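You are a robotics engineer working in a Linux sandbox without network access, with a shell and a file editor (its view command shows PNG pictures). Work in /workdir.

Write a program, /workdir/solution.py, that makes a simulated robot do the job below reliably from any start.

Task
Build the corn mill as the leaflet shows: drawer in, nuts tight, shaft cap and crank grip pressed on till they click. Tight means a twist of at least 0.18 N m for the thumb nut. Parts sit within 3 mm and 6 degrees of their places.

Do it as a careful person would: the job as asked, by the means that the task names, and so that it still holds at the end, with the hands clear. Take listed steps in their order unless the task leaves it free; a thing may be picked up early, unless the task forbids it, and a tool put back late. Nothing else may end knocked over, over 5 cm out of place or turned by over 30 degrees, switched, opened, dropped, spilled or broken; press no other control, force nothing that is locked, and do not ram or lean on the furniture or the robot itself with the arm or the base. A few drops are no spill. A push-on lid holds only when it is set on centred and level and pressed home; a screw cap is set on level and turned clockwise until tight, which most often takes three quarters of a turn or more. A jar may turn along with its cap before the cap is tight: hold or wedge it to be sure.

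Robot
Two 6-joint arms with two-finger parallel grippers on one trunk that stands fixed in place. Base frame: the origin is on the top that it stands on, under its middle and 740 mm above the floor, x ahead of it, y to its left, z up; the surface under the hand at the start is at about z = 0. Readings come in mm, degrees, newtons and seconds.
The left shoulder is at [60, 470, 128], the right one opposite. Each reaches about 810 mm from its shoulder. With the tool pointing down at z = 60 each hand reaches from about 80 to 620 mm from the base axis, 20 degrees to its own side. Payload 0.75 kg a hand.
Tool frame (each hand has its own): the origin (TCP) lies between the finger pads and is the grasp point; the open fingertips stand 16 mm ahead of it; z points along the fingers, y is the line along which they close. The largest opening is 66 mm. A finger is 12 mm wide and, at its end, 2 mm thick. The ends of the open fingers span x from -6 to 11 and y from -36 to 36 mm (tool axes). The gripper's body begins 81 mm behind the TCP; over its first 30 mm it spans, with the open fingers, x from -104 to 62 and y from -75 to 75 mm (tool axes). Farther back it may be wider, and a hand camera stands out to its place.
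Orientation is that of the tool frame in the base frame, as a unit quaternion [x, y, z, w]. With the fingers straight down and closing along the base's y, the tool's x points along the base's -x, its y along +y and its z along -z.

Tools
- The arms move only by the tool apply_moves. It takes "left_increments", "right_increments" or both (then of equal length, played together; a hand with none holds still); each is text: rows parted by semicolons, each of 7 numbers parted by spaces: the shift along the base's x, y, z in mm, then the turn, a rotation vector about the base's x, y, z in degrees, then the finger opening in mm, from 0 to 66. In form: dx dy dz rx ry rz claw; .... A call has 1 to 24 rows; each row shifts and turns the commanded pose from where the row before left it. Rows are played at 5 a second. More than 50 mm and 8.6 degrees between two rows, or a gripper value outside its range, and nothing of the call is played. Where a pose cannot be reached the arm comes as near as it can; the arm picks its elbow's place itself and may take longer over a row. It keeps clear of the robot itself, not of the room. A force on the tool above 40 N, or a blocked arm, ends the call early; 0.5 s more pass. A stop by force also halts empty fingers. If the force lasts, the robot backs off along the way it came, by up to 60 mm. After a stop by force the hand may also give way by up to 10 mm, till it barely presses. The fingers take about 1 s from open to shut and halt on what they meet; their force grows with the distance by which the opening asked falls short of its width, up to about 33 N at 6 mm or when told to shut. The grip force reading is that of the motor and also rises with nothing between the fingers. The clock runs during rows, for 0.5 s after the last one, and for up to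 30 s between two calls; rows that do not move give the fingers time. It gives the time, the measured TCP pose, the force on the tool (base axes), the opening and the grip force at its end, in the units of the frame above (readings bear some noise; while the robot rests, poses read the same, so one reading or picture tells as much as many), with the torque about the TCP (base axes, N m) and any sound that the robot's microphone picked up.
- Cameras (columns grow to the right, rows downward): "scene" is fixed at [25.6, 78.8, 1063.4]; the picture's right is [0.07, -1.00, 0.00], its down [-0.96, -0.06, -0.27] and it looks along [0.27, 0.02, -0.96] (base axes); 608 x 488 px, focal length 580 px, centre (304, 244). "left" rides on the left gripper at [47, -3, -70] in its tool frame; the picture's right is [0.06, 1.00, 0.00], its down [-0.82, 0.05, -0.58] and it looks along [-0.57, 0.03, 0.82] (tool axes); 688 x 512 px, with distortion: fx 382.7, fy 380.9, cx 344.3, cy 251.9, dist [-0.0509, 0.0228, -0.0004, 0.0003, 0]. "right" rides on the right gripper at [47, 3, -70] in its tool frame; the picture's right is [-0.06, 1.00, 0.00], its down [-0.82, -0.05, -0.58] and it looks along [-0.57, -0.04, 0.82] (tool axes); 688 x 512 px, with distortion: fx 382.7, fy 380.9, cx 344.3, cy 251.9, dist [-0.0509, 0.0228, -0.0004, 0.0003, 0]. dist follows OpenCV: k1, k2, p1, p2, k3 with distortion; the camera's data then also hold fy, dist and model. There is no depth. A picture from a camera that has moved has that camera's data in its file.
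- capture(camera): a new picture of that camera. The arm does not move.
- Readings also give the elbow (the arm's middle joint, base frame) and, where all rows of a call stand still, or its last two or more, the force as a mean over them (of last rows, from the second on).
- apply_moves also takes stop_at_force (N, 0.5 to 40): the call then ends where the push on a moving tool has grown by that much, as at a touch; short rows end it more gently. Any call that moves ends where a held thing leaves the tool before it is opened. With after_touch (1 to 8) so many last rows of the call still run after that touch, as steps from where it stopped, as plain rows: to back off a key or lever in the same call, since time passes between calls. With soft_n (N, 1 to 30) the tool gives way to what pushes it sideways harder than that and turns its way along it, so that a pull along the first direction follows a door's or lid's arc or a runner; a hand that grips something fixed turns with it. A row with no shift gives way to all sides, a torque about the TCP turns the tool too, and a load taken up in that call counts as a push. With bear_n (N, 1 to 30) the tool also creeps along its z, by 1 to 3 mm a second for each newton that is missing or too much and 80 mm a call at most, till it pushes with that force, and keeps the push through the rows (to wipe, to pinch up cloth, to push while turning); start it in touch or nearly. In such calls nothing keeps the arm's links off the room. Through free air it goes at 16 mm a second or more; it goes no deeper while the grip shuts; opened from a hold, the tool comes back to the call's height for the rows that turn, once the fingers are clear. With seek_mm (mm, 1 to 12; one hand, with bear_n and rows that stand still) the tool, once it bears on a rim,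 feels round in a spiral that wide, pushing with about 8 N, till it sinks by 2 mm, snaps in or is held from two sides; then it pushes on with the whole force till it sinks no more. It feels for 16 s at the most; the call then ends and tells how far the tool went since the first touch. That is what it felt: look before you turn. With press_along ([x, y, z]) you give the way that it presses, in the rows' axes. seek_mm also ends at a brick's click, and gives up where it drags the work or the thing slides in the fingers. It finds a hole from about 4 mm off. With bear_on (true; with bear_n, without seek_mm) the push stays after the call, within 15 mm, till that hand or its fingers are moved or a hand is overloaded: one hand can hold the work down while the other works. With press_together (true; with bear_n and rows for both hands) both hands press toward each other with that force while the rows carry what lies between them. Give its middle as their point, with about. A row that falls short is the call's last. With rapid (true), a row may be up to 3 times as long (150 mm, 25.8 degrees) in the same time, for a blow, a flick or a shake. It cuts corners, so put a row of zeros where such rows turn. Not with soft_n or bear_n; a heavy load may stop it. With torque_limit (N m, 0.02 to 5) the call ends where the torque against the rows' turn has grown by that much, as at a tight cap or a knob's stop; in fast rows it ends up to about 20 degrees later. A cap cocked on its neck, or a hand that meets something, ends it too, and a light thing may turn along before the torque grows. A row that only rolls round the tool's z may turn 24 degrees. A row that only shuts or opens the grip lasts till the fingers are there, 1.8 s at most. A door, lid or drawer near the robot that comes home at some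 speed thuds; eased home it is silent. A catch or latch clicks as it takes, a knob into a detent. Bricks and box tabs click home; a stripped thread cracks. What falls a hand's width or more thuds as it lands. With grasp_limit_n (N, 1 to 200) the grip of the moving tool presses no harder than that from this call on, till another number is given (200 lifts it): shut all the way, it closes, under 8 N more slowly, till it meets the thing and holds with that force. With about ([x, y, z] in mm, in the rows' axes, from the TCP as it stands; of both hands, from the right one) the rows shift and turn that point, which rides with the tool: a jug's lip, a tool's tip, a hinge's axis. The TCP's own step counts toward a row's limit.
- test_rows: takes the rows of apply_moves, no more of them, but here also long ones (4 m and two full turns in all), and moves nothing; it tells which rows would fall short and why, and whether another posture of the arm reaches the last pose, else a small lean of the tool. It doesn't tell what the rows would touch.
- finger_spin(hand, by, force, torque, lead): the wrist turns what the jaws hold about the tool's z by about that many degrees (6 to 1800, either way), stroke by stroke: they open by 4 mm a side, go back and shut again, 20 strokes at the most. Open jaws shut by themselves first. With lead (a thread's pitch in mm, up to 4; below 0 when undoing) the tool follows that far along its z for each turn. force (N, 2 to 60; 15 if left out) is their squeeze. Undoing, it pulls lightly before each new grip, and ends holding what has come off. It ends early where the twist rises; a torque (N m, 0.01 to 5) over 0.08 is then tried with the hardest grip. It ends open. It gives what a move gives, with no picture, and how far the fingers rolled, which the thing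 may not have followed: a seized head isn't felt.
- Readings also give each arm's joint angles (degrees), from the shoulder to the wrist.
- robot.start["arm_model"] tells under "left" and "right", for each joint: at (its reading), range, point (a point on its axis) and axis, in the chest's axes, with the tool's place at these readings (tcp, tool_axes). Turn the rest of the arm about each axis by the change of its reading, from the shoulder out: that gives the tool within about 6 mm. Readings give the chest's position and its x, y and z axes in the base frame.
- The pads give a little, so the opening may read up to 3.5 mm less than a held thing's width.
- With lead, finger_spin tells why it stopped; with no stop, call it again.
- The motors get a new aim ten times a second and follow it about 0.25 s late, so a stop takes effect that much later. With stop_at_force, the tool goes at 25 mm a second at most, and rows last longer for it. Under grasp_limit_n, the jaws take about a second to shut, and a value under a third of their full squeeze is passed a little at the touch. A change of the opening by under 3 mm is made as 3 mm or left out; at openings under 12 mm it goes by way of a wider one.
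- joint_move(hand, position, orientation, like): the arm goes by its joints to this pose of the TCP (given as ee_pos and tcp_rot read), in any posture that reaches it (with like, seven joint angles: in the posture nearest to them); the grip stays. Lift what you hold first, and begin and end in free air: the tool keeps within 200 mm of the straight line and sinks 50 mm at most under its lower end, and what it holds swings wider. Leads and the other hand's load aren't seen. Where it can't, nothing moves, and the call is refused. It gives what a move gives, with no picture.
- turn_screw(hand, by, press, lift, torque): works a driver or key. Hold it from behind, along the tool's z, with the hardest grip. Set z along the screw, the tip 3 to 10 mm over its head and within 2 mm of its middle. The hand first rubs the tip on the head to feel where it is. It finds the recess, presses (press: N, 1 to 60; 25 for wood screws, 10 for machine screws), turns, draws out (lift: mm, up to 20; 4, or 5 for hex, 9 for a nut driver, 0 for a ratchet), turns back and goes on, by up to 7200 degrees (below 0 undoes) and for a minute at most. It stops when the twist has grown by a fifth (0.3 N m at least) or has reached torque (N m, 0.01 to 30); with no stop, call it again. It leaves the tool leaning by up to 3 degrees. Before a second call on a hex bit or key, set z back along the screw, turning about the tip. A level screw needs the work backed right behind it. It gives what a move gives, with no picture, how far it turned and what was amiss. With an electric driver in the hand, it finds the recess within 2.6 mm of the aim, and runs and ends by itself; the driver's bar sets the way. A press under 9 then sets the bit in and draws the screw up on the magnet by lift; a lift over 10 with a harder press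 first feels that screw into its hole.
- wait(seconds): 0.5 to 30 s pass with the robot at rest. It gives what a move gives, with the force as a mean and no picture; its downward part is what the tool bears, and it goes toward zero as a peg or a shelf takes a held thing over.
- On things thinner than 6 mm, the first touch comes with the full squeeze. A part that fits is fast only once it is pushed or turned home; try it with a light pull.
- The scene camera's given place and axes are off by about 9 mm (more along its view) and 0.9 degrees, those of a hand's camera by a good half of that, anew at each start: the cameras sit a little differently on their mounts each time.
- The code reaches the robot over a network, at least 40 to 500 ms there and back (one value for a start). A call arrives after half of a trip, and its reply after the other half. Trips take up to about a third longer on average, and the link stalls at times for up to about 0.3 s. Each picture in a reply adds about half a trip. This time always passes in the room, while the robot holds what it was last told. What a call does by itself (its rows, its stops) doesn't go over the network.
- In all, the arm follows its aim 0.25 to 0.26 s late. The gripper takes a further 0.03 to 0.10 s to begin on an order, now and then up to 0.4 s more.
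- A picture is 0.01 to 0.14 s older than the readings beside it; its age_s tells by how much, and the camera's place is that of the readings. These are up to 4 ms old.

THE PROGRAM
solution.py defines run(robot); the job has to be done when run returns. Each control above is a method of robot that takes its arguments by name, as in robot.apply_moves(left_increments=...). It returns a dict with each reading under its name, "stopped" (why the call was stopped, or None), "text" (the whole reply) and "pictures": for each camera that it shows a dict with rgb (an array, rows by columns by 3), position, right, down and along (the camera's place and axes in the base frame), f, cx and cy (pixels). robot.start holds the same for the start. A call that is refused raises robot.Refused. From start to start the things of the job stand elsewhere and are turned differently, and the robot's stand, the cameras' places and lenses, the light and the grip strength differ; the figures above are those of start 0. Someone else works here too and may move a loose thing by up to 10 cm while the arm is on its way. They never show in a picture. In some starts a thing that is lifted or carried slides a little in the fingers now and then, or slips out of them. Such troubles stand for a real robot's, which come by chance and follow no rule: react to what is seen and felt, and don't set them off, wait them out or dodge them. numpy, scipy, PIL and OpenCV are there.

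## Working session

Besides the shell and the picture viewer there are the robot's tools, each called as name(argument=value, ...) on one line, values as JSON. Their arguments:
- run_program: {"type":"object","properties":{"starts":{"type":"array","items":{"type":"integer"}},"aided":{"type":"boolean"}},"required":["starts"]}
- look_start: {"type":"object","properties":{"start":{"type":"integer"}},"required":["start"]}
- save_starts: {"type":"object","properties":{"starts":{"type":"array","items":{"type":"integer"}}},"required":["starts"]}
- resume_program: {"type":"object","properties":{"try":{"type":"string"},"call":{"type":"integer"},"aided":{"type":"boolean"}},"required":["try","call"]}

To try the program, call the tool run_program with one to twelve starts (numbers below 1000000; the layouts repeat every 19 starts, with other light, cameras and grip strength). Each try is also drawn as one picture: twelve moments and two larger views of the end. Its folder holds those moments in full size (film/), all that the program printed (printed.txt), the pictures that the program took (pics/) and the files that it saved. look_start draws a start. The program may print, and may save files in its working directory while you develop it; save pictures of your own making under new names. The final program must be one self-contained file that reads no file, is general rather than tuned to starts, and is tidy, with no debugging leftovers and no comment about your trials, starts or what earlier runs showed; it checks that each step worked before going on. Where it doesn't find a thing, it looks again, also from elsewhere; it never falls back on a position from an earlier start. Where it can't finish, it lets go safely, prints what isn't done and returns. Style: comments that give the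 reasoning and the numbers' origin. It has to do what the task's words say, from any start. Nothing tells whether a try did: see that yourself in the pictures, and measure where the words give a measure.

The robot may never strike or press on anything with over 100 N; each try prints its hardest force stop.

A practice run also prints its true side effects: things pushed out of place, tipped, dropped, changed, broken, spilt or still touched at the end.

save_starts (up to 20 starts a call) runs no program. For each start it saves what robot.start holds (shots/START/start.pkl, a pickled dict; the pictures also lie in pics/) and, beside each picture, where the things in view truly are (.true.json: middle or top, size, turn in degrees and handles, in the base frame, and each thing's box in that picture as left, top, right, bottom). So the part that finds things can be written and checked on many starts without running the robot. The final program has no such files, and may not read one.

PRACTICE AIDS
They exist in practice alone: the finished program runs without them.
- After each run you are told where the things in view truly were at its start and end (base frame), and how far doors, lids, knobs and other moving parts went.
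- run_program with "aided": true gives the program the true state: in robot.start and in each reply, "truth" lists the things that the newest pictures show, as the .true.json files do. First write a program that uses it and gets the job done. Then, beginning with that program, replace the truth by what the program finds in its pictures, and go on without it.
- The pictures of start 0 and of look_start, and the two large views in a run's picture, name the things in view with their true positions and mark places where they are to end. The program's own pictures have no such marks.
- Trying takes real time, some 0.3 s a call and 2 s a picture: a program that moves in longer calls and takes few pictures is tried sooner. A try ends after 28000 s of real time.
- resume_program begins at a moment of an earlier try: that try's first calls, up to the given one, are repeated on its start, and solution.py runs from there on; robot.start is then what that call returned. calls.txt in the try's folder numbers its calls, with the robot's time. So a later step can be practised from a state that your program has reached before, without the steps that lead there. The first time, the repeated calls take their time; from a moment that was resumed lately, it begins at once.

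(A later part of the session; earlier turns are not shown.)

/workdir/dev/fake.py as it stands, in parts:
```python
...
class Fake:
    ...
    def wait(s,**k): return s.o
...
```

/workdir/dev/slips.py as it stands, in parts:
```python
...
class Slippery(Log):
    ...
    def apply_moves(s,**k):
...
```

run_program(starts=[119,120,121,122,123,124,125,126,127,128,129,130])

```text
start 119: the program ran to its end; ended at 2007 s after 1245 calls; force stops 1, the hardest at 40 N; side effects: none; picture: runs/047_start119/film.png
truly, at the start (base frame, mm): mill body middle [394.0, 107.0, 92.0], turned -167.0 degrees; meal drawer middle [429.0, 430.0, 29.0], turned -90.0 degrees; burr spring middle [260.0, -130.0, 11.0], turned -90.0 degrees; burr shaft middle [470.0, -130.0, 67.0], turned -90.0 degrees; ring burr middle [470.0, -192.0, 24.0], turned -90.0 degrees; hopper middle [235.0, 539.0, 32.0], turned 150.0 degrees; brass pillar middle [345.0, -65.0, 43.0], turned -90.0 degrees; brass pillar middle [405.0, -65.0, 43.0], turned -90.0 degrees; mill bridge middle [420.0, 320.0, 10.0], turned -90.0 degrees; shaft collar middle [470.0, -65.0, 15.0], turned -90.0 degrees; crank middle [363.0, -196.0, 16.0], turned -90.0 degrees; thumb nut middle [325.0, -130.0, 12.0], turned -90.0 degrees; thumb nut middle [390.0, -130.0, 12.0], turned -90.0 degrees; crank grip middle [270.0, -65.0, 23.0], turned -90.0 degrees; shaft cap middle [275.0, 330.0, 13.0], turned -90.0 degrees; mill burr tray middle [370.0, -130.0, 10.0], turned -90.0 degrees
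truly, at the end (base frame, mm): mill body middle [250.0, 151.0, 92.0], turned -150.0 degrees; meal drawer middle [239.0, 170.0, 38.0], turned -150.0 degrees; burr shaft middle [248.0, 154.0, 153.0], turned -29.0 degrees; hopper middle [249.0, 153.0, 118.0], turned -90.0 degrees; brass pillar middle [299.0, 183.0, 115.0], turned -160.0 degrees; brass pillar middle [198.0, 125.0, 115.0], turned 54.0 degrees; mill bridge middle [248.0, 153.0, 160.0], turned -60.0 degrees; shaft collar middle [247.0, 154.0, 177.0], turned -10.0 degrees; crank middle [209.0, 153.0, 198.0], turned -89.0 degrees; thumb nut middle [299.0, 183.0, 174.0], turned -127.0 degrees; thumb nut middle [199.0, 125.0, 174.0], turned 46.0 degrees; crank grip middle [167.0, 152.0, 210.0], turned 33.0 degrees; shaft cap middle [246.0, 154.0, 215.0], turned -118.0 degrees; mill drawer tray middle [370.0, 390.0, 6.0], turned -90.0 degrees; dishcloth middle [323.0, -470.0, 18.0], its own corners [[313.0, -383.0, 3.0], [255.0, -506.0, 1.0], [365.0, -566.0, 1.0], [408.0, -356.0, 1.0]], 29% lying open; mill burr tray middle [370.0, -130.0, 10.0], turned -90.0 degrees
Trying again to put the drawer in, since the drawer slipped out of the left hand.
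Trying again to put the drawer in, since the drawer slipped out of the left hand.
Trying again to put the drawer in, since the left hand was stopped: stopped in row 2 (left hand): the force on the tool passed its limit at 40 N (the readings are from after the stop); the commanded pose is now the measured one.
The mill is built.

start 120: the program ran to its end; ended at 1703 s after 1049 calls; force stops 0; side effects: none; picture: runs/047_start120/film.png
truly, at the start (base frame, mm): mill body middle [317.0, 130.0, 92.0], turned -77.0 degrees; meal drawer middle [379.0, 430.0, 29.0], turned -90.0 degrees; burr spring middle [210.0, -130.0, 11.0], turned -90.0 degrees; burr shaft middle [420.0, -130.0, 67.0], turned -90.0 degrees; ring burr middle [420.0, -192.0, 24.0], turned -90.0 degrees; hopper middle [235.0, 435.0, 36.0], turned -90.0 degrees; brass pillar middle [295.0, -65.0, 43.0], turned -90.0 degrees; brass pillar middle [355.0, -65.0, 43.0], turned -90.0 degrees; mill bridge middle [370.0, 320.0, 10.0], turned -90.0 degrees; shaft collar middle [420.0, -65.0, 15.0], turned -90.0 degrees; crank middle [313.0, -196.0, 16.0], turned -90.0 degrees; thumb nut middle [275.0, -130.0, 12.0], turned -90.0 degrees; thumb nut middle [340.0, -130.0, 12.0], turned -90.0 degrees; crank grip middle [220.0, -65.0, 23.0], turned -90.0 degrees; shaft cap middle [225.0, 330.0, 13.0], turned -90.0 degrees; mill burr tray middle [320.0, -130.0, 10.0], turned -90.0 degrees
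truly, at the end (base frame, mm): mill body middle [270.0, 157.0, 92.0], turned -90.0 degrees; meal drawer middle [250.0, 158.0, 38.0], turned -90.0 degrees; burr shaft middle [267.0, 157.0, 153.0], turned -30.0 degrees; hopper middle [267.0, 157.0, 118.0], turned 134.0 degrees; brass pillar middle [267.0, 216.0, 115.0], turned -68.0 degrees; brass pillar middle [268.0, 100.0, 115.0], turned 114.0 degrees; mill bridge middle [267.0, 157.0, 160.0], turned 180.0 degrees; shaft collar middle [267.0, 157.0, 177.0], turned -45.0 degrees; crank middle [247.0, 124.0, 199.0], turned -30.0 degrees; thumb nut middle [267.0, 215.0, 174.0], turned -67.0 degrees; thumb nut middle [267.0, 99.0, 174.0], turned 115.0 degrees; crank grip middle [226.0, 88.0, 211.0], turned 30.0 degrees; shaft cap middle [266.0, 156.0, 215.0], turned -119.0 degrees; mill drawer tray middle [320.0, 390.0, 6.0], turned -90.0 degrees; dishcloth middle [273.0, -470.0, 18.0], its own corners [[263.0, -383.0, 3.0], [205.0, -506.0, 1.0], [315.0, -566.0, 1.0], [358.0, -356.0, 1.0]], 29% lying open; mill burr tray middle [320.0, -131.0, 10.0], turned -90.0 degrees
The mill is built.

start 121: the program ran to its end; ended at 1953 s after 1303 calls; force stops 10, the hardest at 40 N; side effects: none; picture: runs/047_start121/film.png
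truly, at the start (base frame, mm): mill body middle [336.0, 54.0, 92.0], turned -145.0 degrees; meal drawer middle [420.0, 333.0, 29.0], turned -87.0 degrees; burr spring middle [260.0, -227.0, 11.0], turned -90.0 degrees; burr shaft middle [470.0, -226.0, 67.0], turned -90.0 degrees; ring burr middle [471.0, -288.0, 24.0], turned -90.0 degrees; hopper middle [248.0, 328.0, 36.0], turned -53.0 degrees; brass pillar middle [345.0, -162.0, 43.0], turned -90.0 degrees; brass pillar middle [405.0, -161.0, 43.0], turned -90.0 degrees; mill bridge middle [417.0, 223.0, 10.0], turned -87.0 degrees; shaft collar middle [470.0, -161.0, 15.0], turned -90.0 degrees; crank middle [363.0, -293.0, 16.0], turned -90.0 degrees; thumb nut middle [325.0, -227.0, 12.0], turned -90.0 degrees; thumb nut middle [390.0, -226.0, 12.0], turned -90.0 degrees; crank grip middle [270.0, -162.0, 23.0], turned -90.0 degrees; shaft cap middle [272.0, 224.0, 13.0], turned -87.0 degrees; mill burr tray middle [370.0, -226.0, 10.0], turned -90.0 degrees
truly, at the end (base frame, mm): mill body middle [117.0, 107.0, 92.0], turned -138.0 degrees; meal drawer middle [102.0, 122.0, 38.0], turned -138.0 degrees; burr shaft middle [114.0, 109.0, 153.0], turned 40.0 degrees; ring burr middle [114.0, 110.0, 96.0], turned -77.0 degrees; hopper middle [114.0, 110.0, 118.0], turned 92.0 degrees; brass pillar middle [158.0, 148.0, 115.0], turned -138.0 degrees; mill bridge middle [115.0, 110.0, 160.0], turned 132.0 degrees; shaft collar middle [114.0, 109.0, 177.0], turned -78.0 degrees; crank middle [77.0, 103.0, 199.0], turned -80.0 degrees; thumb nut middle [158.0, 148.0, 174.0], turned -152.0 degrees; thumb nut middle [72.0, 70.0, 174.0], turned 29.0 degrees; crank grip middle [270.0, -162.0, 23.0], turned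 -90.0 degrees; shaft cap middle [114.0, 109.0, 214.0], turned -123.0 degrees; mill drawer tray middle [363.0, 290.0, 6.0], turned -87.0 degrees; mill burr tray middle [370.0, -227.0, 10.0], turned -90.0 degrees; dishcloth middle [323.0, -570.0, 18.0], its own corners [[313.0, -483.0, 3.0], [255.0, -606.0, 1.0], [365.0, -666.0, 1.0], [408.0, -456.0, 1.0]], 29% lying open
Trying again to set the burr shaft on, since the right hand cannot reach [284.  -1. 130.].
Trying again to set the burr shaft on, since the fingers closed to 0.0 mm on the burr shaft.
Trying again to press the shaft cap on, since the shaft cap does not snap on.
Trying again to press the shaft cap on, since the shaft cap does not snap on.
Trying again to press the shaft cap on, since the shaft cap does not snap on.
Trying again to press the shaft cap on, since the shaft cap does not snap on.
Trying again to press the shaft cap on, since the shaft cap does not snap on.
Trying again to press the shaft cap on, since the shaft cap does not snap on.
Trying again to press the shaft cap on, since the shaft cap does not snap on.
Trying again to press the shaft cap on, since the shaft cap does not snap on.
Trying again to press the shaft cap on, since the shaft cap does not snap on.
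Stopped, since the shaft cap does not snap on. Not done: press the shaft cap on; press the crank grip on; turn the crank to its place; see that the drawer has stayed in.

start 122: the program ran to its end; ended at 1721 s after 1175 calls; force stops 0; side effects: none; picture: runs/047_start122/film.png
truly, at the start (base frame, mm): mill body middle [307.0, 10.0, 92.0], turned -123.0 degrees; meal drawer middle [430.0, 330.0, 29.0], turned -90.0 degrees; burr spring middle [258.0, -229.0, 11.0], turned -93.0 degrees; burr shaft middle [468.0, -239.0, 67.0], turned -93.0 degrees; ring burr middle [465.0, -301.0, 24.0], turned -93.0 degrees; hopper middle [144.0, 311.0, 32.0], turned -148.0 degrees; brass pillar middle [346.0, -168.0, 43.0], turned -93.0 degrees; brass pillar middle [406.0, -171.0, 43.0], turned -93.0 degrees; mill bridge middle [420.0, 220.0, 10.0], turned -90.0 degrees; shaft collar middle [471.0, -174.0, 15.0], turned -93.0 degrees; crank middle [357.0, -300.0, 16.0], turned -93.0 degrees; thumb nut middle [323.0, -232.0, 12.0], turned -93.0 degrees; thumb nut middle [388.0, -235.0, 12.0], turned -93.0 degrees; crank grip middle [271.0, -164.0, 23.0], turned -93.0 degrees; shaft cap middle [275.0, 230.0, 13.0], turned -90.0 degrees; mill burr tray middle [368.0, -234.0, 10.0], turned -93.0 degrees
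truly, at the end (base frame, mm): mill body middle [117.0, 106.0, 92.0], turned -137.0 degrees; meal drawer middle [102.0, 120.0, 38.0], turned -136.0 degrees; burr shaft middle [114.0, 109.0, 153.0], turned -74.0 degrees; hopper middle [114.0, 107.0, 118.0], turned 14.0 degrees; brass pillar middle [158.0, 148.0, 115.0], turned -158.0 degrees; brass pillar middle [73.0, 68.0, 115.0], turned 21.0 degrees; mill bridge middle [115.0, 109.0, 160.0], turned 133.0 degrees; shaft collar middle [114.0, 109.0, 177.0], turned -138.0 degrees; crank middle [77.0, 99.0, 199.0], turned -74.0 degrees; thumb nut middle [157.0, 148.0, 174.0], turned -143.0 degrees; thumb nut middle [73.0, 68.0, 174.0], turned 31.0 degrees; crank grip middle [38.0, 88.0, 212.0], turned -20.0 degrees; shaft cap middle [113.0, 109.0, 215.0], turned -118.0 degrees; mill drawer tray middle [370.0, 290.0, 6.0], turned -90.0 degrees; mill burr tray middle [367.0, -234.0, 10.0], turned -93.0 degrees; dishcloth middle [322.0, -571.0, 18.0], its own corners [[313.0, -483.0, 3.0], [255.0, -606.0, 1.0], [365.0, -666.0, 1.0], [408.0, -457.0, 1.0]], 29% lying open
Trying again to put the drawer in, since the mill is not seen after sliding it.
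Trying again to tighten the first nut, since the thumb nut is no longer where it was.
The mill is built.

start 123: the program ran to its end; ended at 1710 s after 1130 calls; force stops 0; side effects: none; picture: runs/047_start123/film.png
truly, at the start (base frame, mm): mill body middle [355.0, 48.0, 92.0], turned -132.0 degrees; meal drawer middle [379.0, 380.0, 29.0], turned -90.0 degrees; burr spring middle [210.0, -180.0, 11.0], turned -90.0 degrees; burr shaft middle [420.0, -180.0, 67.0], turned -90.0 degrees; ring burr middle [420.0, -242.0, 24.0], turned -90.0 degrees; hopper middle [140.0, 321.0, 32.0], turned -29.0 degrees; brass pillar middle [295.0, -115.0, 43.0], turned -90.0 degrees; brass pillar middle [355.0, -115.0, 43.0], turned -90.0 degrees; mill bridge middle [370.0, 270.0, 10.0], turned -90.0 degrees; shaft collar middle [420.0, -115.0, 15.0], turned -90.0 degrees; crank middle [313.0, -246.0, 16.0], turned -90.0 degrees; thumb nut middle [275.0, -180.0, 12.0], turned -90.0 degrees; thumb nut middle [340.0, -180.0, 12.0], turned -90.0 degrees; crank grip middle [220.0, -115.0, 23.0], turned -90.0 degrees; shaft cap middle [225.0, 280.0, 13.0], turned -90.0 degrees; mill burr tray middle [320.0, -180.0, 10.0], turned -90.0 degrees
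truly, at the end (base frame, mm): mill body middle [120.0, 104.0, 92.0], turned -140.0 degrees; meal drawer middle [106.0, 118.0, 38.0], turned -140.0 degrees; burr shaft middle [118.0, 106.0, 153.0], turned -80.0 degrees; hopper middle [118.0, 105.0, 118.0], turned 131.0 degrees; brass pillar middle [163.0, 144.0, 115.0], turned -164.0 degrees; brass pillar middle [74.0, 69.0, 115.0], turned 18.0 degrees; mill bridge middle [119.0, 107.0, 160.0], turned 130.0 degrees; shaft collar middle [118.0, 107.0, 177.0], turned -94.0 degrees; crank middle [80.0, 100.0, 199.0], turned -80.0 degrees; thumb nut middle [162.0, 143.0, 174.0], turned -165.0 degrees; thumb nut middle [74.0, 68.0, 174.0], turned 35.0 degrees; crank grip middle [40.0, 93.0, 212.0], turned -20.0 degrees; shaft cap middle [117.0, 107.0, 215.0], turned -123.0 degrees; mill drawer tray middle [320.0, 340.0, 6.0], turned -90.0 degrees; dishcloth middle [273.0, -520.0, 18.0], its own corners [[263.0, -433.0, 3.0], [205.0, -556.0, 1.0], [315.0, -616.0, 1.0], [358.0, -406.0, 1.0]], 29% lying open; mill burr tray middle [319.0, -181.0, 10.0], turned -90.0 degrees
Trying again to tighten the first nut, since the thumb nut is no longer where it was.
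The mill is built.

start 124: the program ran to its end; ended at 2083 s after 1250 calls; force stops 0; side effects: none; picture: runs/047_start124/film.png
truly, at the start (base frame, mm): mill body middle [349.0, -7.0, 92.0], turned 83.0 degrees; meal drawer middle [369.0, 333.0, 29.0], turned -87.0 degrees; burr spring middle [210.0, -230.0, 11.0], turned -90.0 degrees; burr shaft middle [420.0, -230.0, 67.0], turned -90.0 degrees; ring burr middle [420.0, -292.0, 24.0], turned -90.0 degrees; hopper middle [216.0, 327.0, 36.0], turned 146.0 degrees; brass pillar middle [295.0, -165.0, 43.0], turned -90.0 degrees; brass pillar middle [355.0, -165.0, 43.0], turned -90.0 degrees; mill bridge middle [366.0, 222.0, 10.0], turned -87.0 degrees; shaft collar middle [420.0, -165.0, 15.0], turned -90.0 degrees; crank middle [313.0, -296.0, 16.0], turned -90.0 degrees; thumb nut middle [275.0, -230.0, 12.0], turned -90.0 degrees; thumb nut middle [340.0, -230.0, 12.0], turned -90.0 degrees; crank grip middle [220.0, -165.0, 23.0], turned -90.0 degrees; shaft cap middle [221.0, 224.0, 13.0], turned -87.0 degrees; mill burr tray middle [320.0, -230.0, 10.0], turned -90.0 degrees
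truly, at the end (base frame, mm): mill body middle [111.0, 87.0, 92.0], turned 150.0 degrees; meal drawer middle [120.0, 107.0, 38.0], turned 150.0 degrees; burr shaft middle [112.0, 91.0, 153.0], turned -88.0 degrees; hopper middle [112.0, 90.0, 118.0], turned -47.0 degrees; brass pillar middle [163.0, 61.0, 115.0], turned 127.0 degrees; brass pillar middle [61.0, 119.0, 115.0], turned -30.0 degrees; mill bridge middle [112.0, 91.0, 160.0], turned -120.0 degrees; shaft collar middle [112.0, 91.0, 177.0], turned -30.0 degrees; crank middle [91.0, 124.0, 199.0], turned -148.0 degrees; thumb nut middle [163.0, 61.0, 174.0], turned 132.0 degrees; thumb nut middle [62.0, 119.0, 174.0], turned -11.0 degrees; crank grip middle [69.0, 159.0, 211.0], turned -91.0 degrees; shaft cap middle [111.0, 93.0, 215.0], turned -100.0 degrees; mill drawer tray middle [312.0, 290.0, 6.0], turned -87.0 degrees; mill burr tray middle [320.0, -230.0, 10.0], turned -90.0 degrees; dishcloth middle [272.0, -571.0, 18.0], its own corners [[263.0, -483.0, 3.0], [205.0, -606.0, 1.0], [315.0, -666.0, 1.0], [358.0, -457.0, 1.0]], 29% lying open
The mill is built.

start 125: the program ran to its end; ended at 1778 s after 1141 calls; force stops 0; side effects: none; picture: runs/047_start125/film.png
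truly, at the start (base frame, mm): mill body middle [376.0, 150.0, 92.0], turned -122.0 degrees; meal drawer middle [430.0, 430.0, 29.0], turned -90.0 degrees; burr spring middle [260.0, -130.0, 11.0], turned -90.0 degrees; burr shaft middle [470.0, -130.0, 67.0], turned -90.0 degrees; ring burr middle [470.0, -192.0, 24.0], turned -90.0 degrees; hopper middle [267.0, 528.0, 32.0], turned -26.0 degrees; brass pillar middle [345.0, -65.0, 43.0], turned -90.0 degrees; brass pillar middle [405.0, -65.0, 43.0], turned -90.0 degrees; mill bridge middle [420.0, 320.0, 10.0], turned -90.0 degrees; shaft collar middle [470.0, -65.0, 15.0], turned -90.0 degrees; crank middle [363.0, -196.0, 16.0], turned -90.0 degrees; thumb nut middle [325.0, -130.0, 12.0], turned -90.0 degrees; thumb nut middle [390.0, -130.0, 12.0], turned -90.0 degrees; crank grip middle [270.0, -65.0, 23.0], turned -90.0 degrees; shaft cap middle [275.0, 330.0, 13.0], turned -90.0 degrees; mill burr tray middle [370.0, -130.0, 10.0], turned -90.0 degrees
truly, at the end (base frame, mm): mill body middle [244.0, 144.0, 92.0], turned -125.0 degrees; meal drawer middle [227.0, 154.0, 38.0], turned -125.0 degrees; burr shaft middle [241.0, 145.0, 153.0], turned -3.0 degrees; ring burr middle [241.0, 145.0, 96.0], turned -18.0 degrees; hopper middle [241.0, 145.0, 118.0], turned 74.0 degrees; brass pillar middle [276.0, 193.0, 115.0], turned -103.0 degrees; brass pillar middle [209.0, 98.0, 115.0], turned 77.0 degrees; mill bridge middle [242.0, 146.0, 160.0], turned 145.0 degrees; shaft collar middle [241.0, 146.0, 177.0], turned -16.0 degrees; crank middle [206.0, 128.0, 199.0], turned -63.0 degrees; thumb nut middle [275.0, 193.0, 174.0], turned -101.0 degrees; thumb nut middle [209.0, 98.0, 174.0], turned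 84.0 degrees; crank grip middle [170.0, 110.0, 211.0], turned 103.0 degrees; shaft cap middle [240.0, 145.0, 215.0], turned -121.0 degrees; dishcloth middle [322.0, -471.0, 18.0], its own corners [[313.0, -383.0, 3.0], [255.0, -506.0, 1.0], [365.0, -566.0, 1.0], [408.0, -357.0, 1.0]], 29% lying open; mill drawer tray middle [370.0, 390.0, 6.0], turned -90.0 degrees
The mill is built.

start 126: the program ran to its end; ended at 2496 s after 1340 calls; force stops 0; side effects: none; picture: runs/047_start126/film.png
truly, at the start (base frame, mm): mill body middle [368.0, 143.0, 92.0], turned 175.0 degrees; meal drawer middle [429.0, 430.0, 29.0], turned -90.0 degrees; burr spring middle [265.0, -145.0, 11.0], turned -86.0 degrees; burr shaft middle [475.0, -131.0, 67.0], turned -86.0 degrees; ring burr middle [479.0, -193.0, 24.0], turned -86.0 degrees; hopper middle [285.0, 435.0, 36.0], turned -90.0 degrees; brass pillar middle [346.0, -74.0, 43.0], turned -86.0 degrees; brass pillar middle [405.0, -70.0, 43.0], turned -86.0 degrees; mill bridge middle [420.0, 320.0, 10.0], turned -90.0 degrees; shaft collar middle [470.0, -66.0, 15.0], turned -86.0 degrees; crank middle [372.0, -204.0, 16.0], turned -86.0 degrees; thumb nut middle [330.0, -141.0, 12.0], turned -86.0 degrees; thumb nut middle [395.0, -136.0, 12.0], turned -86.0 degrees; crank grip middle [271.0, -79.0, 23.0], turned -86.0 degrees; shaft cap middle [275.0, 330.0, 13.0], turned -90.0 degrees; mill burr tray middle [375.0, -138.0, 10.0], turned -86.0 degrees
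truly, at the end (base frame, mm): mill body middle [233.0, 158.0, 92.0], turned -165.0 degrees; meal drawer middle [227.0, 178.0, 38.0], turned -165.0 degrees; burr shaft middle [232.0, 161.0, 153.0], turned 18.0 degrees; ring burr middle [232.0, 161.0, 96.0], turned 34.0 degrees; hopper middle [233.0, 161.0, 118.0], turned -36.0 degrees; brass pillar middle [288.0, 175.0, 115.0], turned -158.0 degrees; brass pillar middle [175.0, 145.0, 115.0], turned 47.0 degrees; mill bridge middle [233.0, 161.0, 160.0], turned -75.0 degrees; shaft collar middle [232.0, 161.0, 177.0], turned -11.0 degrees; crank middle [195.0, 170.0, 199.0], turned -102.0 degrees; thumb nut middle [288.0, 176.0, 174.0], turned 169.0 degrees; thumb nut middle [176.0, 145.0, 174.0], turned -14.0 degrees; crank grip middle [155.0, 179.0, 212.0], turned 19.0 degrees; shaft cap middle [231.0, 162.0, 215.0], turned -118.0 degrees; mill drawer tray middle [370.0, 390.0, 6.0], turned -90.0 degrees; dishcloth middle [323.0, -470.0, 18.0], its own corners [[313.0, -383.0, 3.0], [255.0, -506.0, 1.0], [365.0, -566.0, 1.0], [408.0, -356.0, 1.0]], 29% lying open
Trying again to put the drawer in, since the fingers closed to 13.6 mm on the drawer.
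Trying again to put the drawer in, since these are not found on the table: drawer.
The mill is built.

start 127: the program ran to its end; ended at 2087 s after 1123 calls; force stops 0; side effects: none; picture: runs/047_start127/film.png
truly, at the start (base frame, mm): mill body middle [402.0, 126.0, 92.0], turned -34.0 degrees; meal drawer middle [429.0, 430.0, 29.0], turned -90.0 degrees; burr spring middle [258.0, -134.0, 11.0], turned -92.0 degrees; burr shaft middle [468.0, -141.0, 67.0], turned -92.0 degrees; ring burr middle [466.0, -203.0, 24.0], turned -92.0 degrees; hopper middle [269.0, 438.0, 36.0], turned 12.0 degrees; brass pillar middle [345.0, -72.0, 43.0], turned -92.0 degrees; brass pillar middle [405.0, -74.0, 43.0], turned -92.0 degrees; mill bridge middle [420.0, 320.0, 10.0], turned -90.0 degrees; shaft collar middle [470.0, -76.0, 15.0], turned -92.0 degrees; crank middle [359.0, -204.0, 16.0], turned -92.0 degrees; thumb nut middle [323.0, -136.0, 12.0], turned -92.0 degrees; thumb nut middle [388.0, -138.0, 12.0], turned -92.0 degrees; crank grip middle [270.0, -70.0, 23.0], turned -92.0 degrees; shaft cap middle [275.0, 330.0, 13.0], turned -90.0 degrees; mill burr tray middle [368.0, -138.0, 10.0], turned -92.0 degrees
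truly, at the end (base frame, mm): mill body middle [269.0, 153.0, 92.0], turned -65.0 degrees; meal drawer middle [250.0, 145.0, 38.0], turned -65.0 degrees; burr shaft middle [266.0, 151.0, 153.0], turned -5.0 degrees; hopper middle [265.0, 152.0, 118.0], turned -145.0 degrees; brass pillar middle [241.0, 204.0, 115.0], turned -44.0 degrees; brass pillar middle [290.0, 99.0, 115.0], turned 122.0 degrees; mill bridge middle [266.0, 152.0, 160.0], turned -155.0 degrees; shaft collar middle [265.0, 151.0, 177.0], turned -18.0 degrees; crank middle [262.0, 113.0, 199.0], turned -5.0 degrees; thumb nut middle [242.0, 204.0, 174.0], turned -39.0 degrees; thumb nut middle [291.0, 99.0, 174.0], turned 58.0 degrees; crank grip middle [258.0, 72.0, 212.0], turned 116.0 degrees; shaft cap middle [265.0, 150.0, 215.0], turned -106.0 degrees; mill drawer tray middle [370.0, 390.0, 6.0], turned -90.0 degrees; dishcloth middle [323.0, -470.0, 18.0], its own corners [[313.0, -383.0, 3.0], [255.0, -506.0, 1.0], [365.0, -566.0, 1.0], [408.0, -356.0, 1.0]], 29% lying open; mill burr tray middle [368.0, -138.0, 10.0], turned -92.0 degrees
The mill is built.

start 128: the program ran to its end; ended at 1713 s after 1134 calls; force stops 0; side effects: none; picture: runs/047_start128/film.png
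truly, at the start (base frame, mm): mill body middle [435.0, 102.0, 92.0], turned 2.0 degrees; meal drawer middle [429.0, 430.0, 29.0], turned -90.0 degrees; burr spring middle [259.0, -118.0, 11.0], turned -91.0 degrees; burr shaft middle [469.0, -121.0, 67.0], turned -91.0 degrees; ring burr middle [468.0, -183.0, 24.0], turned -91.0 degrees; hopper middle [263.0, 455.0, 36.0], turned 50.0 degrees; brass pillar middle [345.0, -55.0, 43.0], turned -91.0 degrees; brass pillar middle [405.0, -55.0, 43.0], turned -91.0 degrees; mill bridge middle [420.0, 320.0, 10.0], turned -90.0 degrees; shaft collar middle [470.0, -56.0, 15.0], turned -91.0 degrees; crank middle [361.0, -186.0, 16.0], turned -91.0 degrees; thumb nut middle [324.0, -119.0, 12.0], turned -91.0 degrees; thumb nut middle [389.0, -120.0, 12.0], turned -91.0 degrees; crank grip middle [270.0, -54.0, 23.0], turned -91.0 degrees; shaft cap middle [275.0, 330.0, 13.0], turned -90.0 degrees; mill burr tray middle [369.0, -120.0, 10.0], turned -91.0 degrees
truly, at the end (base frame, mm): mill body middle [186.0, 183.0, 92.0], turned -9.0 degrees; meal drawer middle [184.0, 162.0, 38.0], turned -9.0 degrees; burr shaft middle [186.0, 180.0, 153.0], turned -8.0 degrees; hopper middle [187.0, 180.0, 118.0], turned 160.0 degrees; brass pillar middle [129.0, 189.0, 115.0], turned -18.0 degrees; brass pillar middle [244.0, 171.0, 115.0], turned -166.0 degrees; mill bridge middle [185.0, 181.0, 160.0], turned -99.0 degrees; shaft collar middle [186.0, 181.0, 177.0], turned -68.0 degrees; crank middle [216.0, 157.0, 199.0], turned 52.0 degrees; thumb nut middle [129.0, 189.0, 174.0], turned 17.0 degrees; thumb nut middle [243.0, 172.0, 174.0], turned -129.0 degrees; crank grip middle [248.0, 132.0, 212.0], turned -169.0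 degrees; shaft cap middle [186.0, 180.0, 215.0], turned -128.0 degrees; mill drawer tray middle [370.0, 390.0, 6.0], turned -90.0 degrees; dishcloth middle [323.0, -470.0, 18.0], its own corners [[313.0, -383.0, 3.0], [255.0, -506.0, 1.0], [365.0, -566.0, 1.0], [408.0, -356.0, 1.0]], 29% lying open; mill burr tray middle [369.0, -121.0, 10.0], turned -91.0 degrees
Trying again to set the crank on, since the crank is no longer where it was.
The mill is built.

start 129: the program ran to its end; ended at 2175 s after 1132 calls; force stops 0; side effects: none; picture: runs/047_start129/film.png
truly, at the start (base frame, mm): mill body middle [351.0, 164.0, 92.0], turned 18.0 degrees; meal drawer middle [429.0, 430.0, 29.0], turned -90.0 degrees; burr spring middle [265.0, -137.0, 11.0], turned -88.0 degrees; burr shaft middle [475.0, -131.0, 67.0], turned -88.0 degrees; ring burr middle [477.0, -193.0, 24.0], turned -88.0 degrees; hopper middle [256.0, 432.0, 36.0], turned -64.0 degrees; brass pillar middle [348.0, -69.0, 43.0], turned -88.0 degrees; brass pillar middle [408.0, -68.0, 43.0], turned -88.0 degrees; mill bridge middle [420.0, 320.0, 10.0], turned -90.0 degrees; shaft collar middle [473.0, -66.0, 15.0], turned -88.0 degrees; crank middle [369.0, -200.0, 16.0], turned -88.0 degrees; thumb nut middle [330.0, -135.0, 12.0], turned -88.0 degrees; thumb nut middle [395.0, -133.0, 12.0], turned -88.0 degrees; crank grip middle [273.0, -72.0, 23.0], turned -88.0 degrees; shaft cap middle [275.0, 330.0, 13.0], turned -90.0 degrees; mill burr tray middle [375.0, -134.0, 10.0], turned -88.0 degrees
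truly, at the end (base frame, mm): mill body middle [184.0, 200.0, 92.0], turned -4.0 degrees; meal drawer middle [181.0, 179.0, 38.0], turned -4.0 degrees; burr shaft middle [183.0, 196.0, 153.0], turned -4.0 degrees; hopper middle [184.0, 197.0, 118.0], turned -20.0 degrees; brass pillar middle [125.0, 201.0, 115.0], turned 18.0 degrees; brass pillar middle [241.0, 192.0, 115.0], turned -136.0 degrees; mill bridge middle [183.0, 197.0, 160.0], turned -95.0 degrees; shaft collar middle [183.0, 196.0, 177.0], turned -18.0 degrees; crank middle [215.0, 176.0, 199.0], turned 56.0 degrees; thumb nut middle [126.0, 201.0, 174.0], turned 12.0 degrees; thumb nut middle [241.0, 192.0, 174.0], turned -152.0 degrees; crank grip middle [249.0, 153.0, 212.0], turned -167.0 degrees; shaft cap middle [183.0, 196.0, 215.0], turned -117.0 degrees; mill drawer tray middle [371.0, 389.0, 6.0], turned -90.0 degrees; dishcloth middle [322.0, -471.0, 18.0], its own corners [[313.0, -383.0, 3.0], [255.0, -506.0, 1.0], [365.0, -566.0, 1.0], [408.0, -357.0, 1.0]], 29% lying open; mill burr tray middle [375.0, -134.0, 10.0], turned -88.0 degrees
Trying again to set the spring on, since the spring is no longer where it was.
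The mill is built.

start 130: the program ran to its end; ended at 2169 s after 1218 calls; force stops 0; side effects: none; picture: runs/047_start130/film.png
truly, at the start (base frame, mm): mill body middle [356.0, 119.0, 92.0], turned 108.0 degrees; meal drawer middle [425.0, 442.0, 29.0], turned -90.0 degrees; burr spring middle [265.0, -133.0, 11.0], turned -87.0 degrees; burr shaft middle [474.0, -121.0, 67.0], turned -87.0 degrees; ring burr middle [478.0, -183.0, 24.0], turned -87.0 degrees; hopper middle [281.0, 447.0, 36.0], turned -90.0 degrees; brass pillar middle [346.0, -63.0, 43.0], turned -87.0 degrees; brass pillar middle [406.0, -60.0, 43.0], turned -87.0 degrees; mill bridge middle [416.0, 332.0, 10.0], turned -90.0 degrees; shaft collar middle [471.0, -56.0, 15.0], turned -87.0 degrees; crank middle [371.0, -193.0, 16.0], turned -87.0 degrees; thumb nut middle [330.0, -129.0, 12.0], turned -87.0 degrees; thumb nut middle [395.0, -126.0, 12.0], turned -87.0 degrees; crank grip middle [271.0, -68.0, 23.0], turned -87.0 degrees; shaft cap middle [271.0, 342.0, 13.0], turned -90.0 degrees; mill burr tray middle [375.0, -127.0, 10.0], turned -87.0 degrees
truly, at the end (base frame, mm): mill body middle [215.0, 167.0, 92.0], turned -176.0 degrees; meal drawer middle [215.0, 187.0, 38.0], turned -176.0 degrees; burr shaft middle [215.0, 170.0, 153.0], turned 4.0 degrees; ring burr middle [215.0, 169.0, 96.0], turned 20.0 degrees; hopper middle [215.0, 169.0, 118.0], turned 49.0 degrees; brass pillar middle [272.0, 175.0, 115.0], turned -154.0 degrees; brass pillar middle [157.0, 166.0, 115.0], turned 54.0 degrees; mill bridge middle [215.0, 170.0, 160.0], turned -86.0 degrees; shaft collar middle [215.0, 170.0, 177.0], turned -22.0 degrees; crank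 middle [180.0, 187.0, 199.0], turned -116.0 degrees; thumb nut middle [272.0, 174.0, 174.0], turned -154.0 degrees; thumb nut middle [157.0, 165.0, 174.0], turned 26.0 degrees; crank grip middle [143.0, 205.0, 211.0], turned 8.0 degrees; shaft cap middle [214.0, 171.0, 215.0], turned -131.0 degrees; mill drawer tray middle [366.0, 402.0, 6.0], turned -90.0 degrees; dishcloth middle [323.0, -470.0, 18.0], its own corners [[313.0, -383.0, 3.0], [255.0, -506.0, 1.0], [365.0, -566.0, 1.0], [408.0, -356.0, 1.0]], 29% lying open
The mill is built.
```

```bash
cd /workdir; awk '$1>=1040 && $1<=1160 {printf "%s:%s%s ", $1,$2,($4=="capture"?"*PIC*":($4=="wait"?"w":""))}' runs/047_start121/calls.txt; echo; ls runs/047_start121/pics | grep png | tail -42 | tr '\n' ' '; echo; grep -n "def snap" -A14 src/*.py | cut -c1-140; grep -h "press \|STEP 1[45]" runs/0{38,39,40}_*/notes.txt | awk '/STEP 14/{if(l)print l; l=""; c=1; next} /STEP 15/{c=0} c&&/press [0-9]/{l=l" "$3":"$(NF-1)"/"$NF}' | head -24
```

```text
1040:1657.2 1041:1657.4*PIC* 1042:1658.6 1043:1660.2 1044:1661.2 1045:1662.2 1046:1663.4 1047:1665.1 1048:1666.7 1049:1670.5 1050:1672.0 1051:1672.1*PIC* 1052:1673.4 1053:1674.4 1054:1675.4 1055:1676.4 1056:1677.4 1057:1679.0 1058:1682.8 1059:1687.7 1060:1687.8*PIC* 1061:1689.2 1062:1690.2 1063:1691.5 1064:1693.1 1065:1694.1 1066:1695.1 1067:1696.1 1068:1697.3 1069:1699.0 1070:1702.7 1071:1707.0 1072:1708.0 1073:1708.1*PIC* 1074:1709.4 1075:1710.4 1076:1711.5 1077:1712.5 1078:1713.8 1079:1714.8 1080:1716.0 1081:1717.4 1082:1718.4 1083:1719.4 1084:1720.5 1085:1722.6 1086:1722.7*PIC* 1087:1724.2 1088:1725.2 1089:1726.7 1090:1728.0 1091:1728.2*PIC* 1092:1730.4 1093:1733.4 1094:1735.8 1095:1736.0*PIC* 1096:1737.1 1097:1738.1 1098:1739.8 1099:1740.8 1100:1741.8 1101:1742.8 1102:1744.2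 1103:1747.7 1104:1750.5 1105:1751.5 1106:1751.7*PIC* 1107:1753.2 1108:1754.2 1109:1755.3 1110:1756.3 1111:1757.3 1112:1758.6 1113:1759.6 1114:1760.6 1115:1762.0 1116:1762.1*PIC* 1117:1763.5 1118:1764.5 1119:1765.5 1120:1766.5 1121:1767.5 1122:1768.5 1123:1769.5 1124:1770.8 1125:1771.8 1126:1773.0 1127:1774.0 1128:1775.0 1129:1776.4 1130:1776.6*PIC* 1131:1777.9 1132:1778.9 1133:1779.9 1134:1780.9 1135:1782.2 1136:1783.1 1137:1784.4 1138:1785.4 1139:1786.4 1140:1787.4 1141:1788.4 1142:1789.5 1143:1790.7 1144:1791.7 1145:1792.7 1146:1794.6 1147:1795.8 1148:1795.9*PIC* 1149:1797.3 1150:1798.3 1151:1799.3 1152:1800.6 1153:1801.6 1154:1802.8 1155:1803.8 1156:1804.8 1157:1805.8 1158:1806.8 1159:1807.8 1160:1808.8 
504_left.png 521_left.png 526_right.png 537_right.png 550_left.png 562_left.png 579_left.png 583_right.png 593_right.png 607_left.png 620_left.png 641_left.png 647_left.png 658_left.png 666_left.png 672_left.png 694_left.png 698_right.png 709_right.png 721_left.png 734_left.png 746_left.png 752_left.png 764_left.png 779_left.png 792_left.png 808_left.png 819_left.png 832_left.png 844_left.png 861_left.png 865_right.png 877_right.png 891_left.png 902_left.png 918_left.png 924_left.png 941_left.png 956_left.png 971_left.png 985_left.png 997_left.png 
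src/60_survey.py:77:def snap(arm):
src/60_survey.py-78-    """A picture from a hand's camera, placed by that arm's corrected pose."""
src/60_survey.py-79-    picture = arm.robot.capture(camera=arm.hand)["pictures"][arm.hand]
src/60_survey.py-80-    if arm.mount is None:
src/60_survey.py-81-        arm.mount = find_mount(arm, picture)
src/60_survey.py-82-    view = View(picture, arm.tool @ arm.mount)
src/60_survey.py-83-    view.arm, view.q, view.tool = arm, arm.q, arm.tool
src/60_survey.py-84-    hide_fingers(view, view.tool, arm.width)
src/60_survey.py-85-    return view
src/60_survey.py-86-
src/60_survey.py-87-
src/60_survey.py-88-def find_mount(arm, picture):
src/60_survey.py-89-    """The camera's place on the hand, from where it sees the fingers. It is given least well
src/60_survey.py-90-    along its view, so that depth is searched."""
src/60_survey.py-91-    given = inverse(arm.read) @ View(picture).place
 3:14.7]/0 6:17.7]/1
 3:5.1]/0 6:16.1]/0 9:18.9]/0 12:21.3]/0 15:24.6]/1
 3:7.2]/0 6:16.1]/1
 3:14.8]/0 6:17.9]/0 9:20.1]/0 12:22.0]/1
 3:11.2]/0 6:17.8]/0 9:20.7]/0 12:20.5]/1
 3:15.3]/0 6:18.5]/0 9:19.9]/0 12:23.7]/1
 3:6.7]/0 6:10.0]/0 9:19.5]/1
 3:11.5]/0 6:17.6]/0 9:20.4]/1
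 3:12.4]/0 6:15.6]/1
 3:16.4]/0 6:21.6]/0 9:25.1]/1
 3:13.6]/0 6:16.1]/1
 3:11.1]/0 6:16.1]/0 9:19.0]/0 12:20.2]/1
 3:15.4]/0 6:18.0]/0 9:21.4]/1
```

View /workdir/runs/047_start121/film.png

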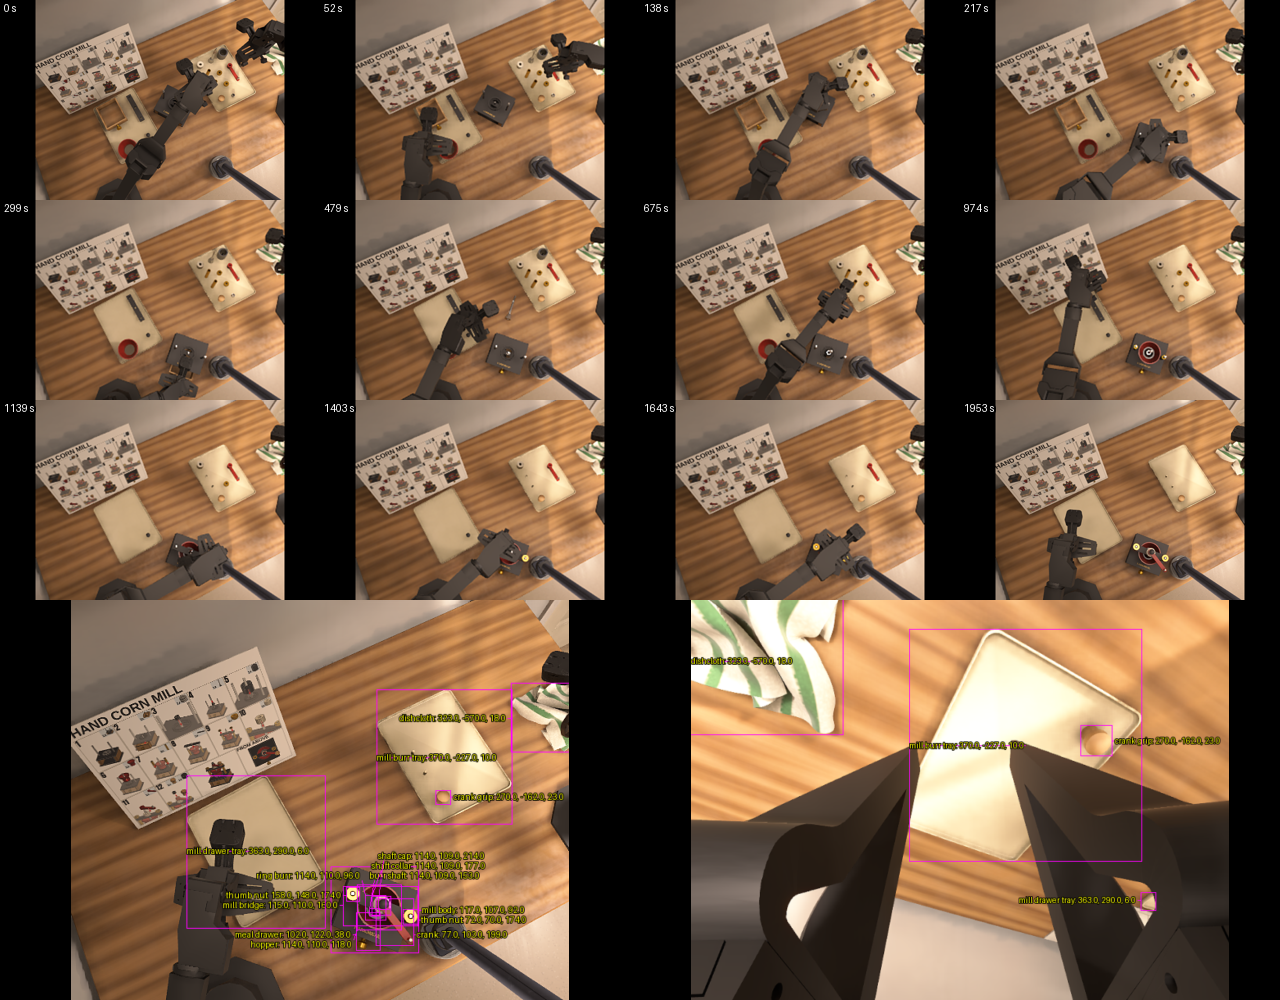

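```bash
cd /workdir; cat > solution.py <<'EOF'
import numpy as np
def run(robot):
    def show(tag,o):
        print(tag,np.round(o['left_ee_pos'],1),np.round(o['left_force']),o['left_grip_width'],o.get('heard'),str(o.get('stopped'))[:30])
    def truth(tag):
        o=robot.capture(camera='scene'); p=robot.capture(camera='left')
        T={t['name']:t for t in o.get('truth',[])+p.get('truth',[])}
        print(tag,o.get('heard'),[(n,t['centre'],t['foot_top_z'],t['tilt']) for n,t in T.items() if n in('shaft cap','crank','burr shaft')])
    show('start',robot.start); print(robot.start['text'][-300:]); truth('at')
    show('wait',robot.wait(seconds=1))
    for k in range(6):
        show('up',robot.apply_moves(left_increments='0 0 2 0 0 0 0;0 0 2 0 0 0 0;0 0 0 0 0 0 0'))
        if k in (2,5): truth('up')
EOF
```

```text
(no output)
```

resume_program(try="047_start121", call=1144, aided=true)

```text
start 121: the program ran to its end; ended at 1802 s after 13 calls; force stops 0; side effects: mill dome is still touched; picture: runs/048_start121/film.png
truly, at the start (base frame, mm): mill body middle [336.0, 54.0, 92.0], turned -145.0 degrees; meal drawer middle [420.0, 333.0, 29.0], turned -87.0 degrees; burr spring middle [260.0, -227.0, 11.0], turned -90.0 degrees; burr shaft middle [470.0, -226.0, 67.0], turned -90.0 degrees; ring burr middle [471.0, -288.0, 24.0], turned -90.0 degrees; hopper middle [248.0, 328.0, 36.0], turned -53.0 degrees; brass pillar middle [345.0, -162.0, 43.0], turned -90.0 degrees; brass pillar middle [405.0, -161.0, 43.0], turned -90.0 degrees; mill bridge middle [417.0, 223.0, 10.0], turned -87.0 degrees; shaft collar middle [470.0, -161.0, 15.0], turned -90.0 degrees; crank middle [363.0, -293.0, 16.0], turned -90.0 degrees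; thumb nut middle [325.0, -227.0, 12.0], turned -90.0 degrees; thumb nut middle [390.0, -226.0, 12.0], turned -90.0 degrees; crank grip middle [270.0, -162.0, 23.0], turned -90.0 degrees; shaft cap middle [272.0, 224.0, 13.0], turned -87.0 degrees; mill burr tray middle [370.0, -226.0, 10.0], turned -90.0 degrees
truly, at the end (base frame, mm): mill body middle [117.0, 107.0, 92.0], turned -138.0 degrees; meal drawer middle [102.0, 122.0, 38.0], turned -138.0 degrees; burr shaft middle [115.0, 110.0, 153.0], turned 43.0 degrees; ring burr middle [114.0, 110.0, 96.0], turned -77.0 degrees; hopper middle [114.0, 110.0, 118.0], turned 92.0 degrees; brass pillar middle [158.0, 148.0, 115.0], turned -138.0 degrees; mill bridge middle [115.0, 110.0, 160.0], turned 132.0 degrees; shaft collar middle [115.0, 110.0, 177.0], turned -78.0 degrees; crank middle [77.0, 103.0, 199.0], turned -77.0 degrees; thumb nut middle [158.0, 148.0, 174.0], turned -153.0 degrees; thumb nut middle [72.0, 70.0, 174.0], turned 29.0 degrees; crank grip middle [270.0, -162.0, 23.0], turned -90.0 degrees; shaft cap middle [114.0, 111.0, 223.0], turned -122.0 degrees; mill burr tray middle [370.0, -227.0, 10.0], turned -90.0 degrees; dishcloth middle [323.0, -570.0, 18.0], its own corners [[313.0, -483.0, 3.0], [255.0, -606.0, 1.0], [365.0, -666.0, 1.0], [408.0, -456.0, 1.0]], 29% lying open; mill drawer tray middle [363.0, 290.0, 6.0], turned -87.0 degrees
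start [115.6 106.8 223.5] [ 1. -4. 23.] 16.7 None None
right_gripper_force: 0.0
right_joint angles: [32.5, -25.9, 0.0, 104.9, -2.8, 100.4, 5.8]
right_elbow: [-5.1, -512.0, 423.8]
left joints allow a turn about the tool's z of: [170.0, -170.0]
chest position: [0.1, -0.1, 128.1]
chest axes: [[1.0, 0.0, 0.0001], [0.0, 1.0, 0.0001], [-0.0001, -0.0001, 1.0]]
at None [('burr shaft', [115.0, 109.0, 153.0], [90.0, 216.0], 0), ('crank', [78.0, 101.0, 199.0], [185.0, 213.0], 2), ('shaft cap', [115.0, 108.0, 214.0], [205.0, 223.0], 2)]
wait [115.6 106.8 223.3] [-0. -4. 22.] 16.7 None None
up [115.5 107.2 223.3] [-2.  5. 10.] 16.7 None None
up [115.6 108.1 223.2] [-2.  6.  4.] 16.7 None None
up [115.4 108.8 223.7] [-2.  8. -1.] 16.7 None None
up None [('burr shaft', [114.0, 110.0, 153.0], [90.0, 216.0], 1), ('crank', [77.0, 103.0, 199.0], [185.0, 213.0], 2), ('shaft cap', [114.0, 110.0, 214.0], [205.0, 223.0], 3)]
up [115.  109.8 224.1] [ 0. 10. -7.] 16.7 None None
up [115.  109.4 228.3] [-1. 10. -7.] 16.7 None None
up [115.1 109.4 232.1] [-1. 10. -7.] 16.7 None None
up None [('burr shaft', [115.0, 110.0, 153.0], [90.0, 216.0], 1), ('crank', [77.0, 103.0, 199.0], [185.0, 213.0], 2), ('shaft cap', [114.0, 111.0, 223.0], [214.0, 232.0], 4)]
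```

```bash
cd /workdir; cp /tmp/final_candidate_047.py solution.py
```

```text
(no output)
```

```bash
cd /workdir; cat > solution.py <<'EOF'
import numpy as np
def run(robot):
    def show(tag,o):
        print(tag,np.round(o['left_ee_pos'],1),np.round(o['left_force']),o['left_grip_width'],o.get('heard'),str(o.get('stopped'))[:30]); return o
    def truth(tag):
        o=robot.capture(camera='scene'); p=robot.capture(camera='left')
        T={t['name']:t for t in o.get('truth',[])+p.get('truth',[])}
        print(tag,[(n[:5],t['centre'],t['foot_top_z'],t['tilt']) for n,t in T.items() if n in('shaft cap','burr shaft') or tag=='all'])
    def dz(d): return robot.apply_moves(left_increments=f'0 0 {d/2} 0 0 0 0;0 0 {d/2} 0 0 0 0;0 0 0 0 0 0 0')
    truth('all')
    show('up',dz(20)); truth('up')
    for k in range(8):
        o=show('down',dz(-3))
        if k in (2,4): truth('down')
        if o.get('heard') or o['stopped']: break
    truth('end')
EOF
```

```text
(no output)
```

resume_program(try="047_start121", call=1144, aided=true)

```text
start 121: the program crashed; ended at 1792 s after 2 calls; force stops 0; side effects: mill dome is still touched; picture: runs/049_start121/film.png
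truly, at the start (base frame, mm): mill body middle [336.0, 54.0, 92.0], turned -145.0 degrees; meal drawer middle [420.0, 333.0, 29.0], turned -87.0 degrees; burr spring middle [260.0, -227.0, 11.0], turned -90.0 degrees; burr shaft middle [470.0, -226.0, 67.0], turned -90.0 degrees; ring burr middle [471.0, -288.0, 24.0], turned -90.0 degrees; hopper middle [248.0, 328.0, 36.0], turned -53.0 degrees; brass pillar middle [345.0, -162.0, 43.0], turned -90.0 degrees; brass pillar middle [405.0, -161.0, 43.0], turned -90.0 degrees; mill bridge middle [417.0, 223.0, 10.0], turned -87.0 degrees; shaft collar middle [470.0, -161.0, 15.0], turned -90.0 degrees; crank middle [363.0, -293.0, 16.0], turned -90.0 degrees; thumb nut middle [325.0, -227.0, 12.0], turned -90.0 degrees; thumb nut middle [390.0, -226.0, 12.0], turned -90.0 degrees; crank grip middle [270.0, -162.0, 23.0], turned -90.0 degrees; shaft cap middle [272.0, 224.0, 13.0], turned -87.0 degrees; mill burr tray middle [370.0, -226.0, 10.0], turned -90.0 degrees
truly, at the end (base frame, mm): mill body middle [117.0, 107.0, 92.0], turned -138.0 degrees; meal drawer middle [102.0, 122.0, 38.0], turned -138.0 degrees; burr shaft middle [115.0, 109.0, 153.0], turned 41.0 degrees; ring burr middle [114.0, 110.0, 96.0], turned -77.0 degrees; hopper middle [114.0, 110.0, 118.0], turned 92.0 degrees; brass pillar middle [158.0, 148.0, 115.0], turned -138.0 degrees; mill bridge middle [115.0, 110.0, 160.0], turned 132.0 degrees; shaft collar middle [115.0, 109.0, 177.0], turned -78.0 degrees; crank middle [78.0, 101.0, 199.0], turned -79.0 degrees; thumb nut middle [158.0, 148.0, 174.0], turned -153.0 degrees; thumb nut middle [72.0, 70.0, 174.0], turned 29.0 degrees; crank grip middle [270.0, -162.0, 23.0], turned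 -90.0 degrees; shaft cap middle [115.0, 108.0, 214.0], turned -122.0 degrees; mill burr tray middle [370.0, -227.0, 10.0], turned -90.0 degrees; dishcloth middle [323.0, -570.0, 18.0], its own corners [[313.0, -483.0, 3.0], [255.0, -606.0, 1.0], [365.0, -666.0, 1.0], [408.0, -456.0, 1.0]], 29% lying open; mill drawer tray middle [363.0, 290.0, 6.0], turned -87.0 degrees
Traceback (most recent call last):
  File "solution.py", line 10, in run
    truth('all')
    ~~~~~^^^^^^^
  File "solution.py", line 8, in truth
    print(tag,[(n[:5],t['centre'],t['foot_top_z'],t['tilt']) for n,t in T.items() if n in('shaft cap','burr shaft') or tag=='all'])
                                  ~^^^^^^^^^^^^^^
KeyError: 'foot_top_z'
```

```bash
cd /workdir; cp /tmp/final_candidate_047.py solution.py; ls runs/047_start121/pics | grep "^1[01][0-9][0-9].*png" | tr '\n' ' '
```

```text
1012_left.png 1023_left.png 1036_left.png 1040_right.png 1050_right.png 1063_left.png 1073_left.png 1096_left.png 1100_right.png 1110_right.png 1119_left.png 1132_left.png 1145_left.png 1150_left.png 1155_left.png 1166_left.png 1176_left.png 1190_left.png 
```

```bash
cd /workdir; cat > solution.py <<'EOF'
import numpy as np
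def run(robot):
    def show(tag,o):
        print(tag,np.round(o['left_ee_pos'],1),np.round(o['left_force']),o['left_grip_width'],o.get('heard'),str(o.get('stopped'))[:30]); return o
    def truth(tag):
        o=robot.capture(camera='scene'); p=robot.capture(camera='left')
        T={t['name']:t for t in o.get('truth',[])+p.get('truth',[])}
        print(tag,[(n,t['centre'],t.get('foot_top_z'),t.get('tilt')) for n,t in T.items() if n in('shaft cap','burr shaft','burr spring')])
    def dz(d): return robot.apply_moves(left_increments=f'0 0 {d/2} 0 0 0 0;0 0 {d/2} 0 0 0 0;0 0 0 0 0 0 0')
    show('up',dz(22)); truth('up')
    for k in range(9):
        o=show('down',dz(-3))
        if k in (3,5): truth('down')
        if o.get('heard') or o['stopped']: break
    truth('end')
EOF
```

```text
(no output)
```

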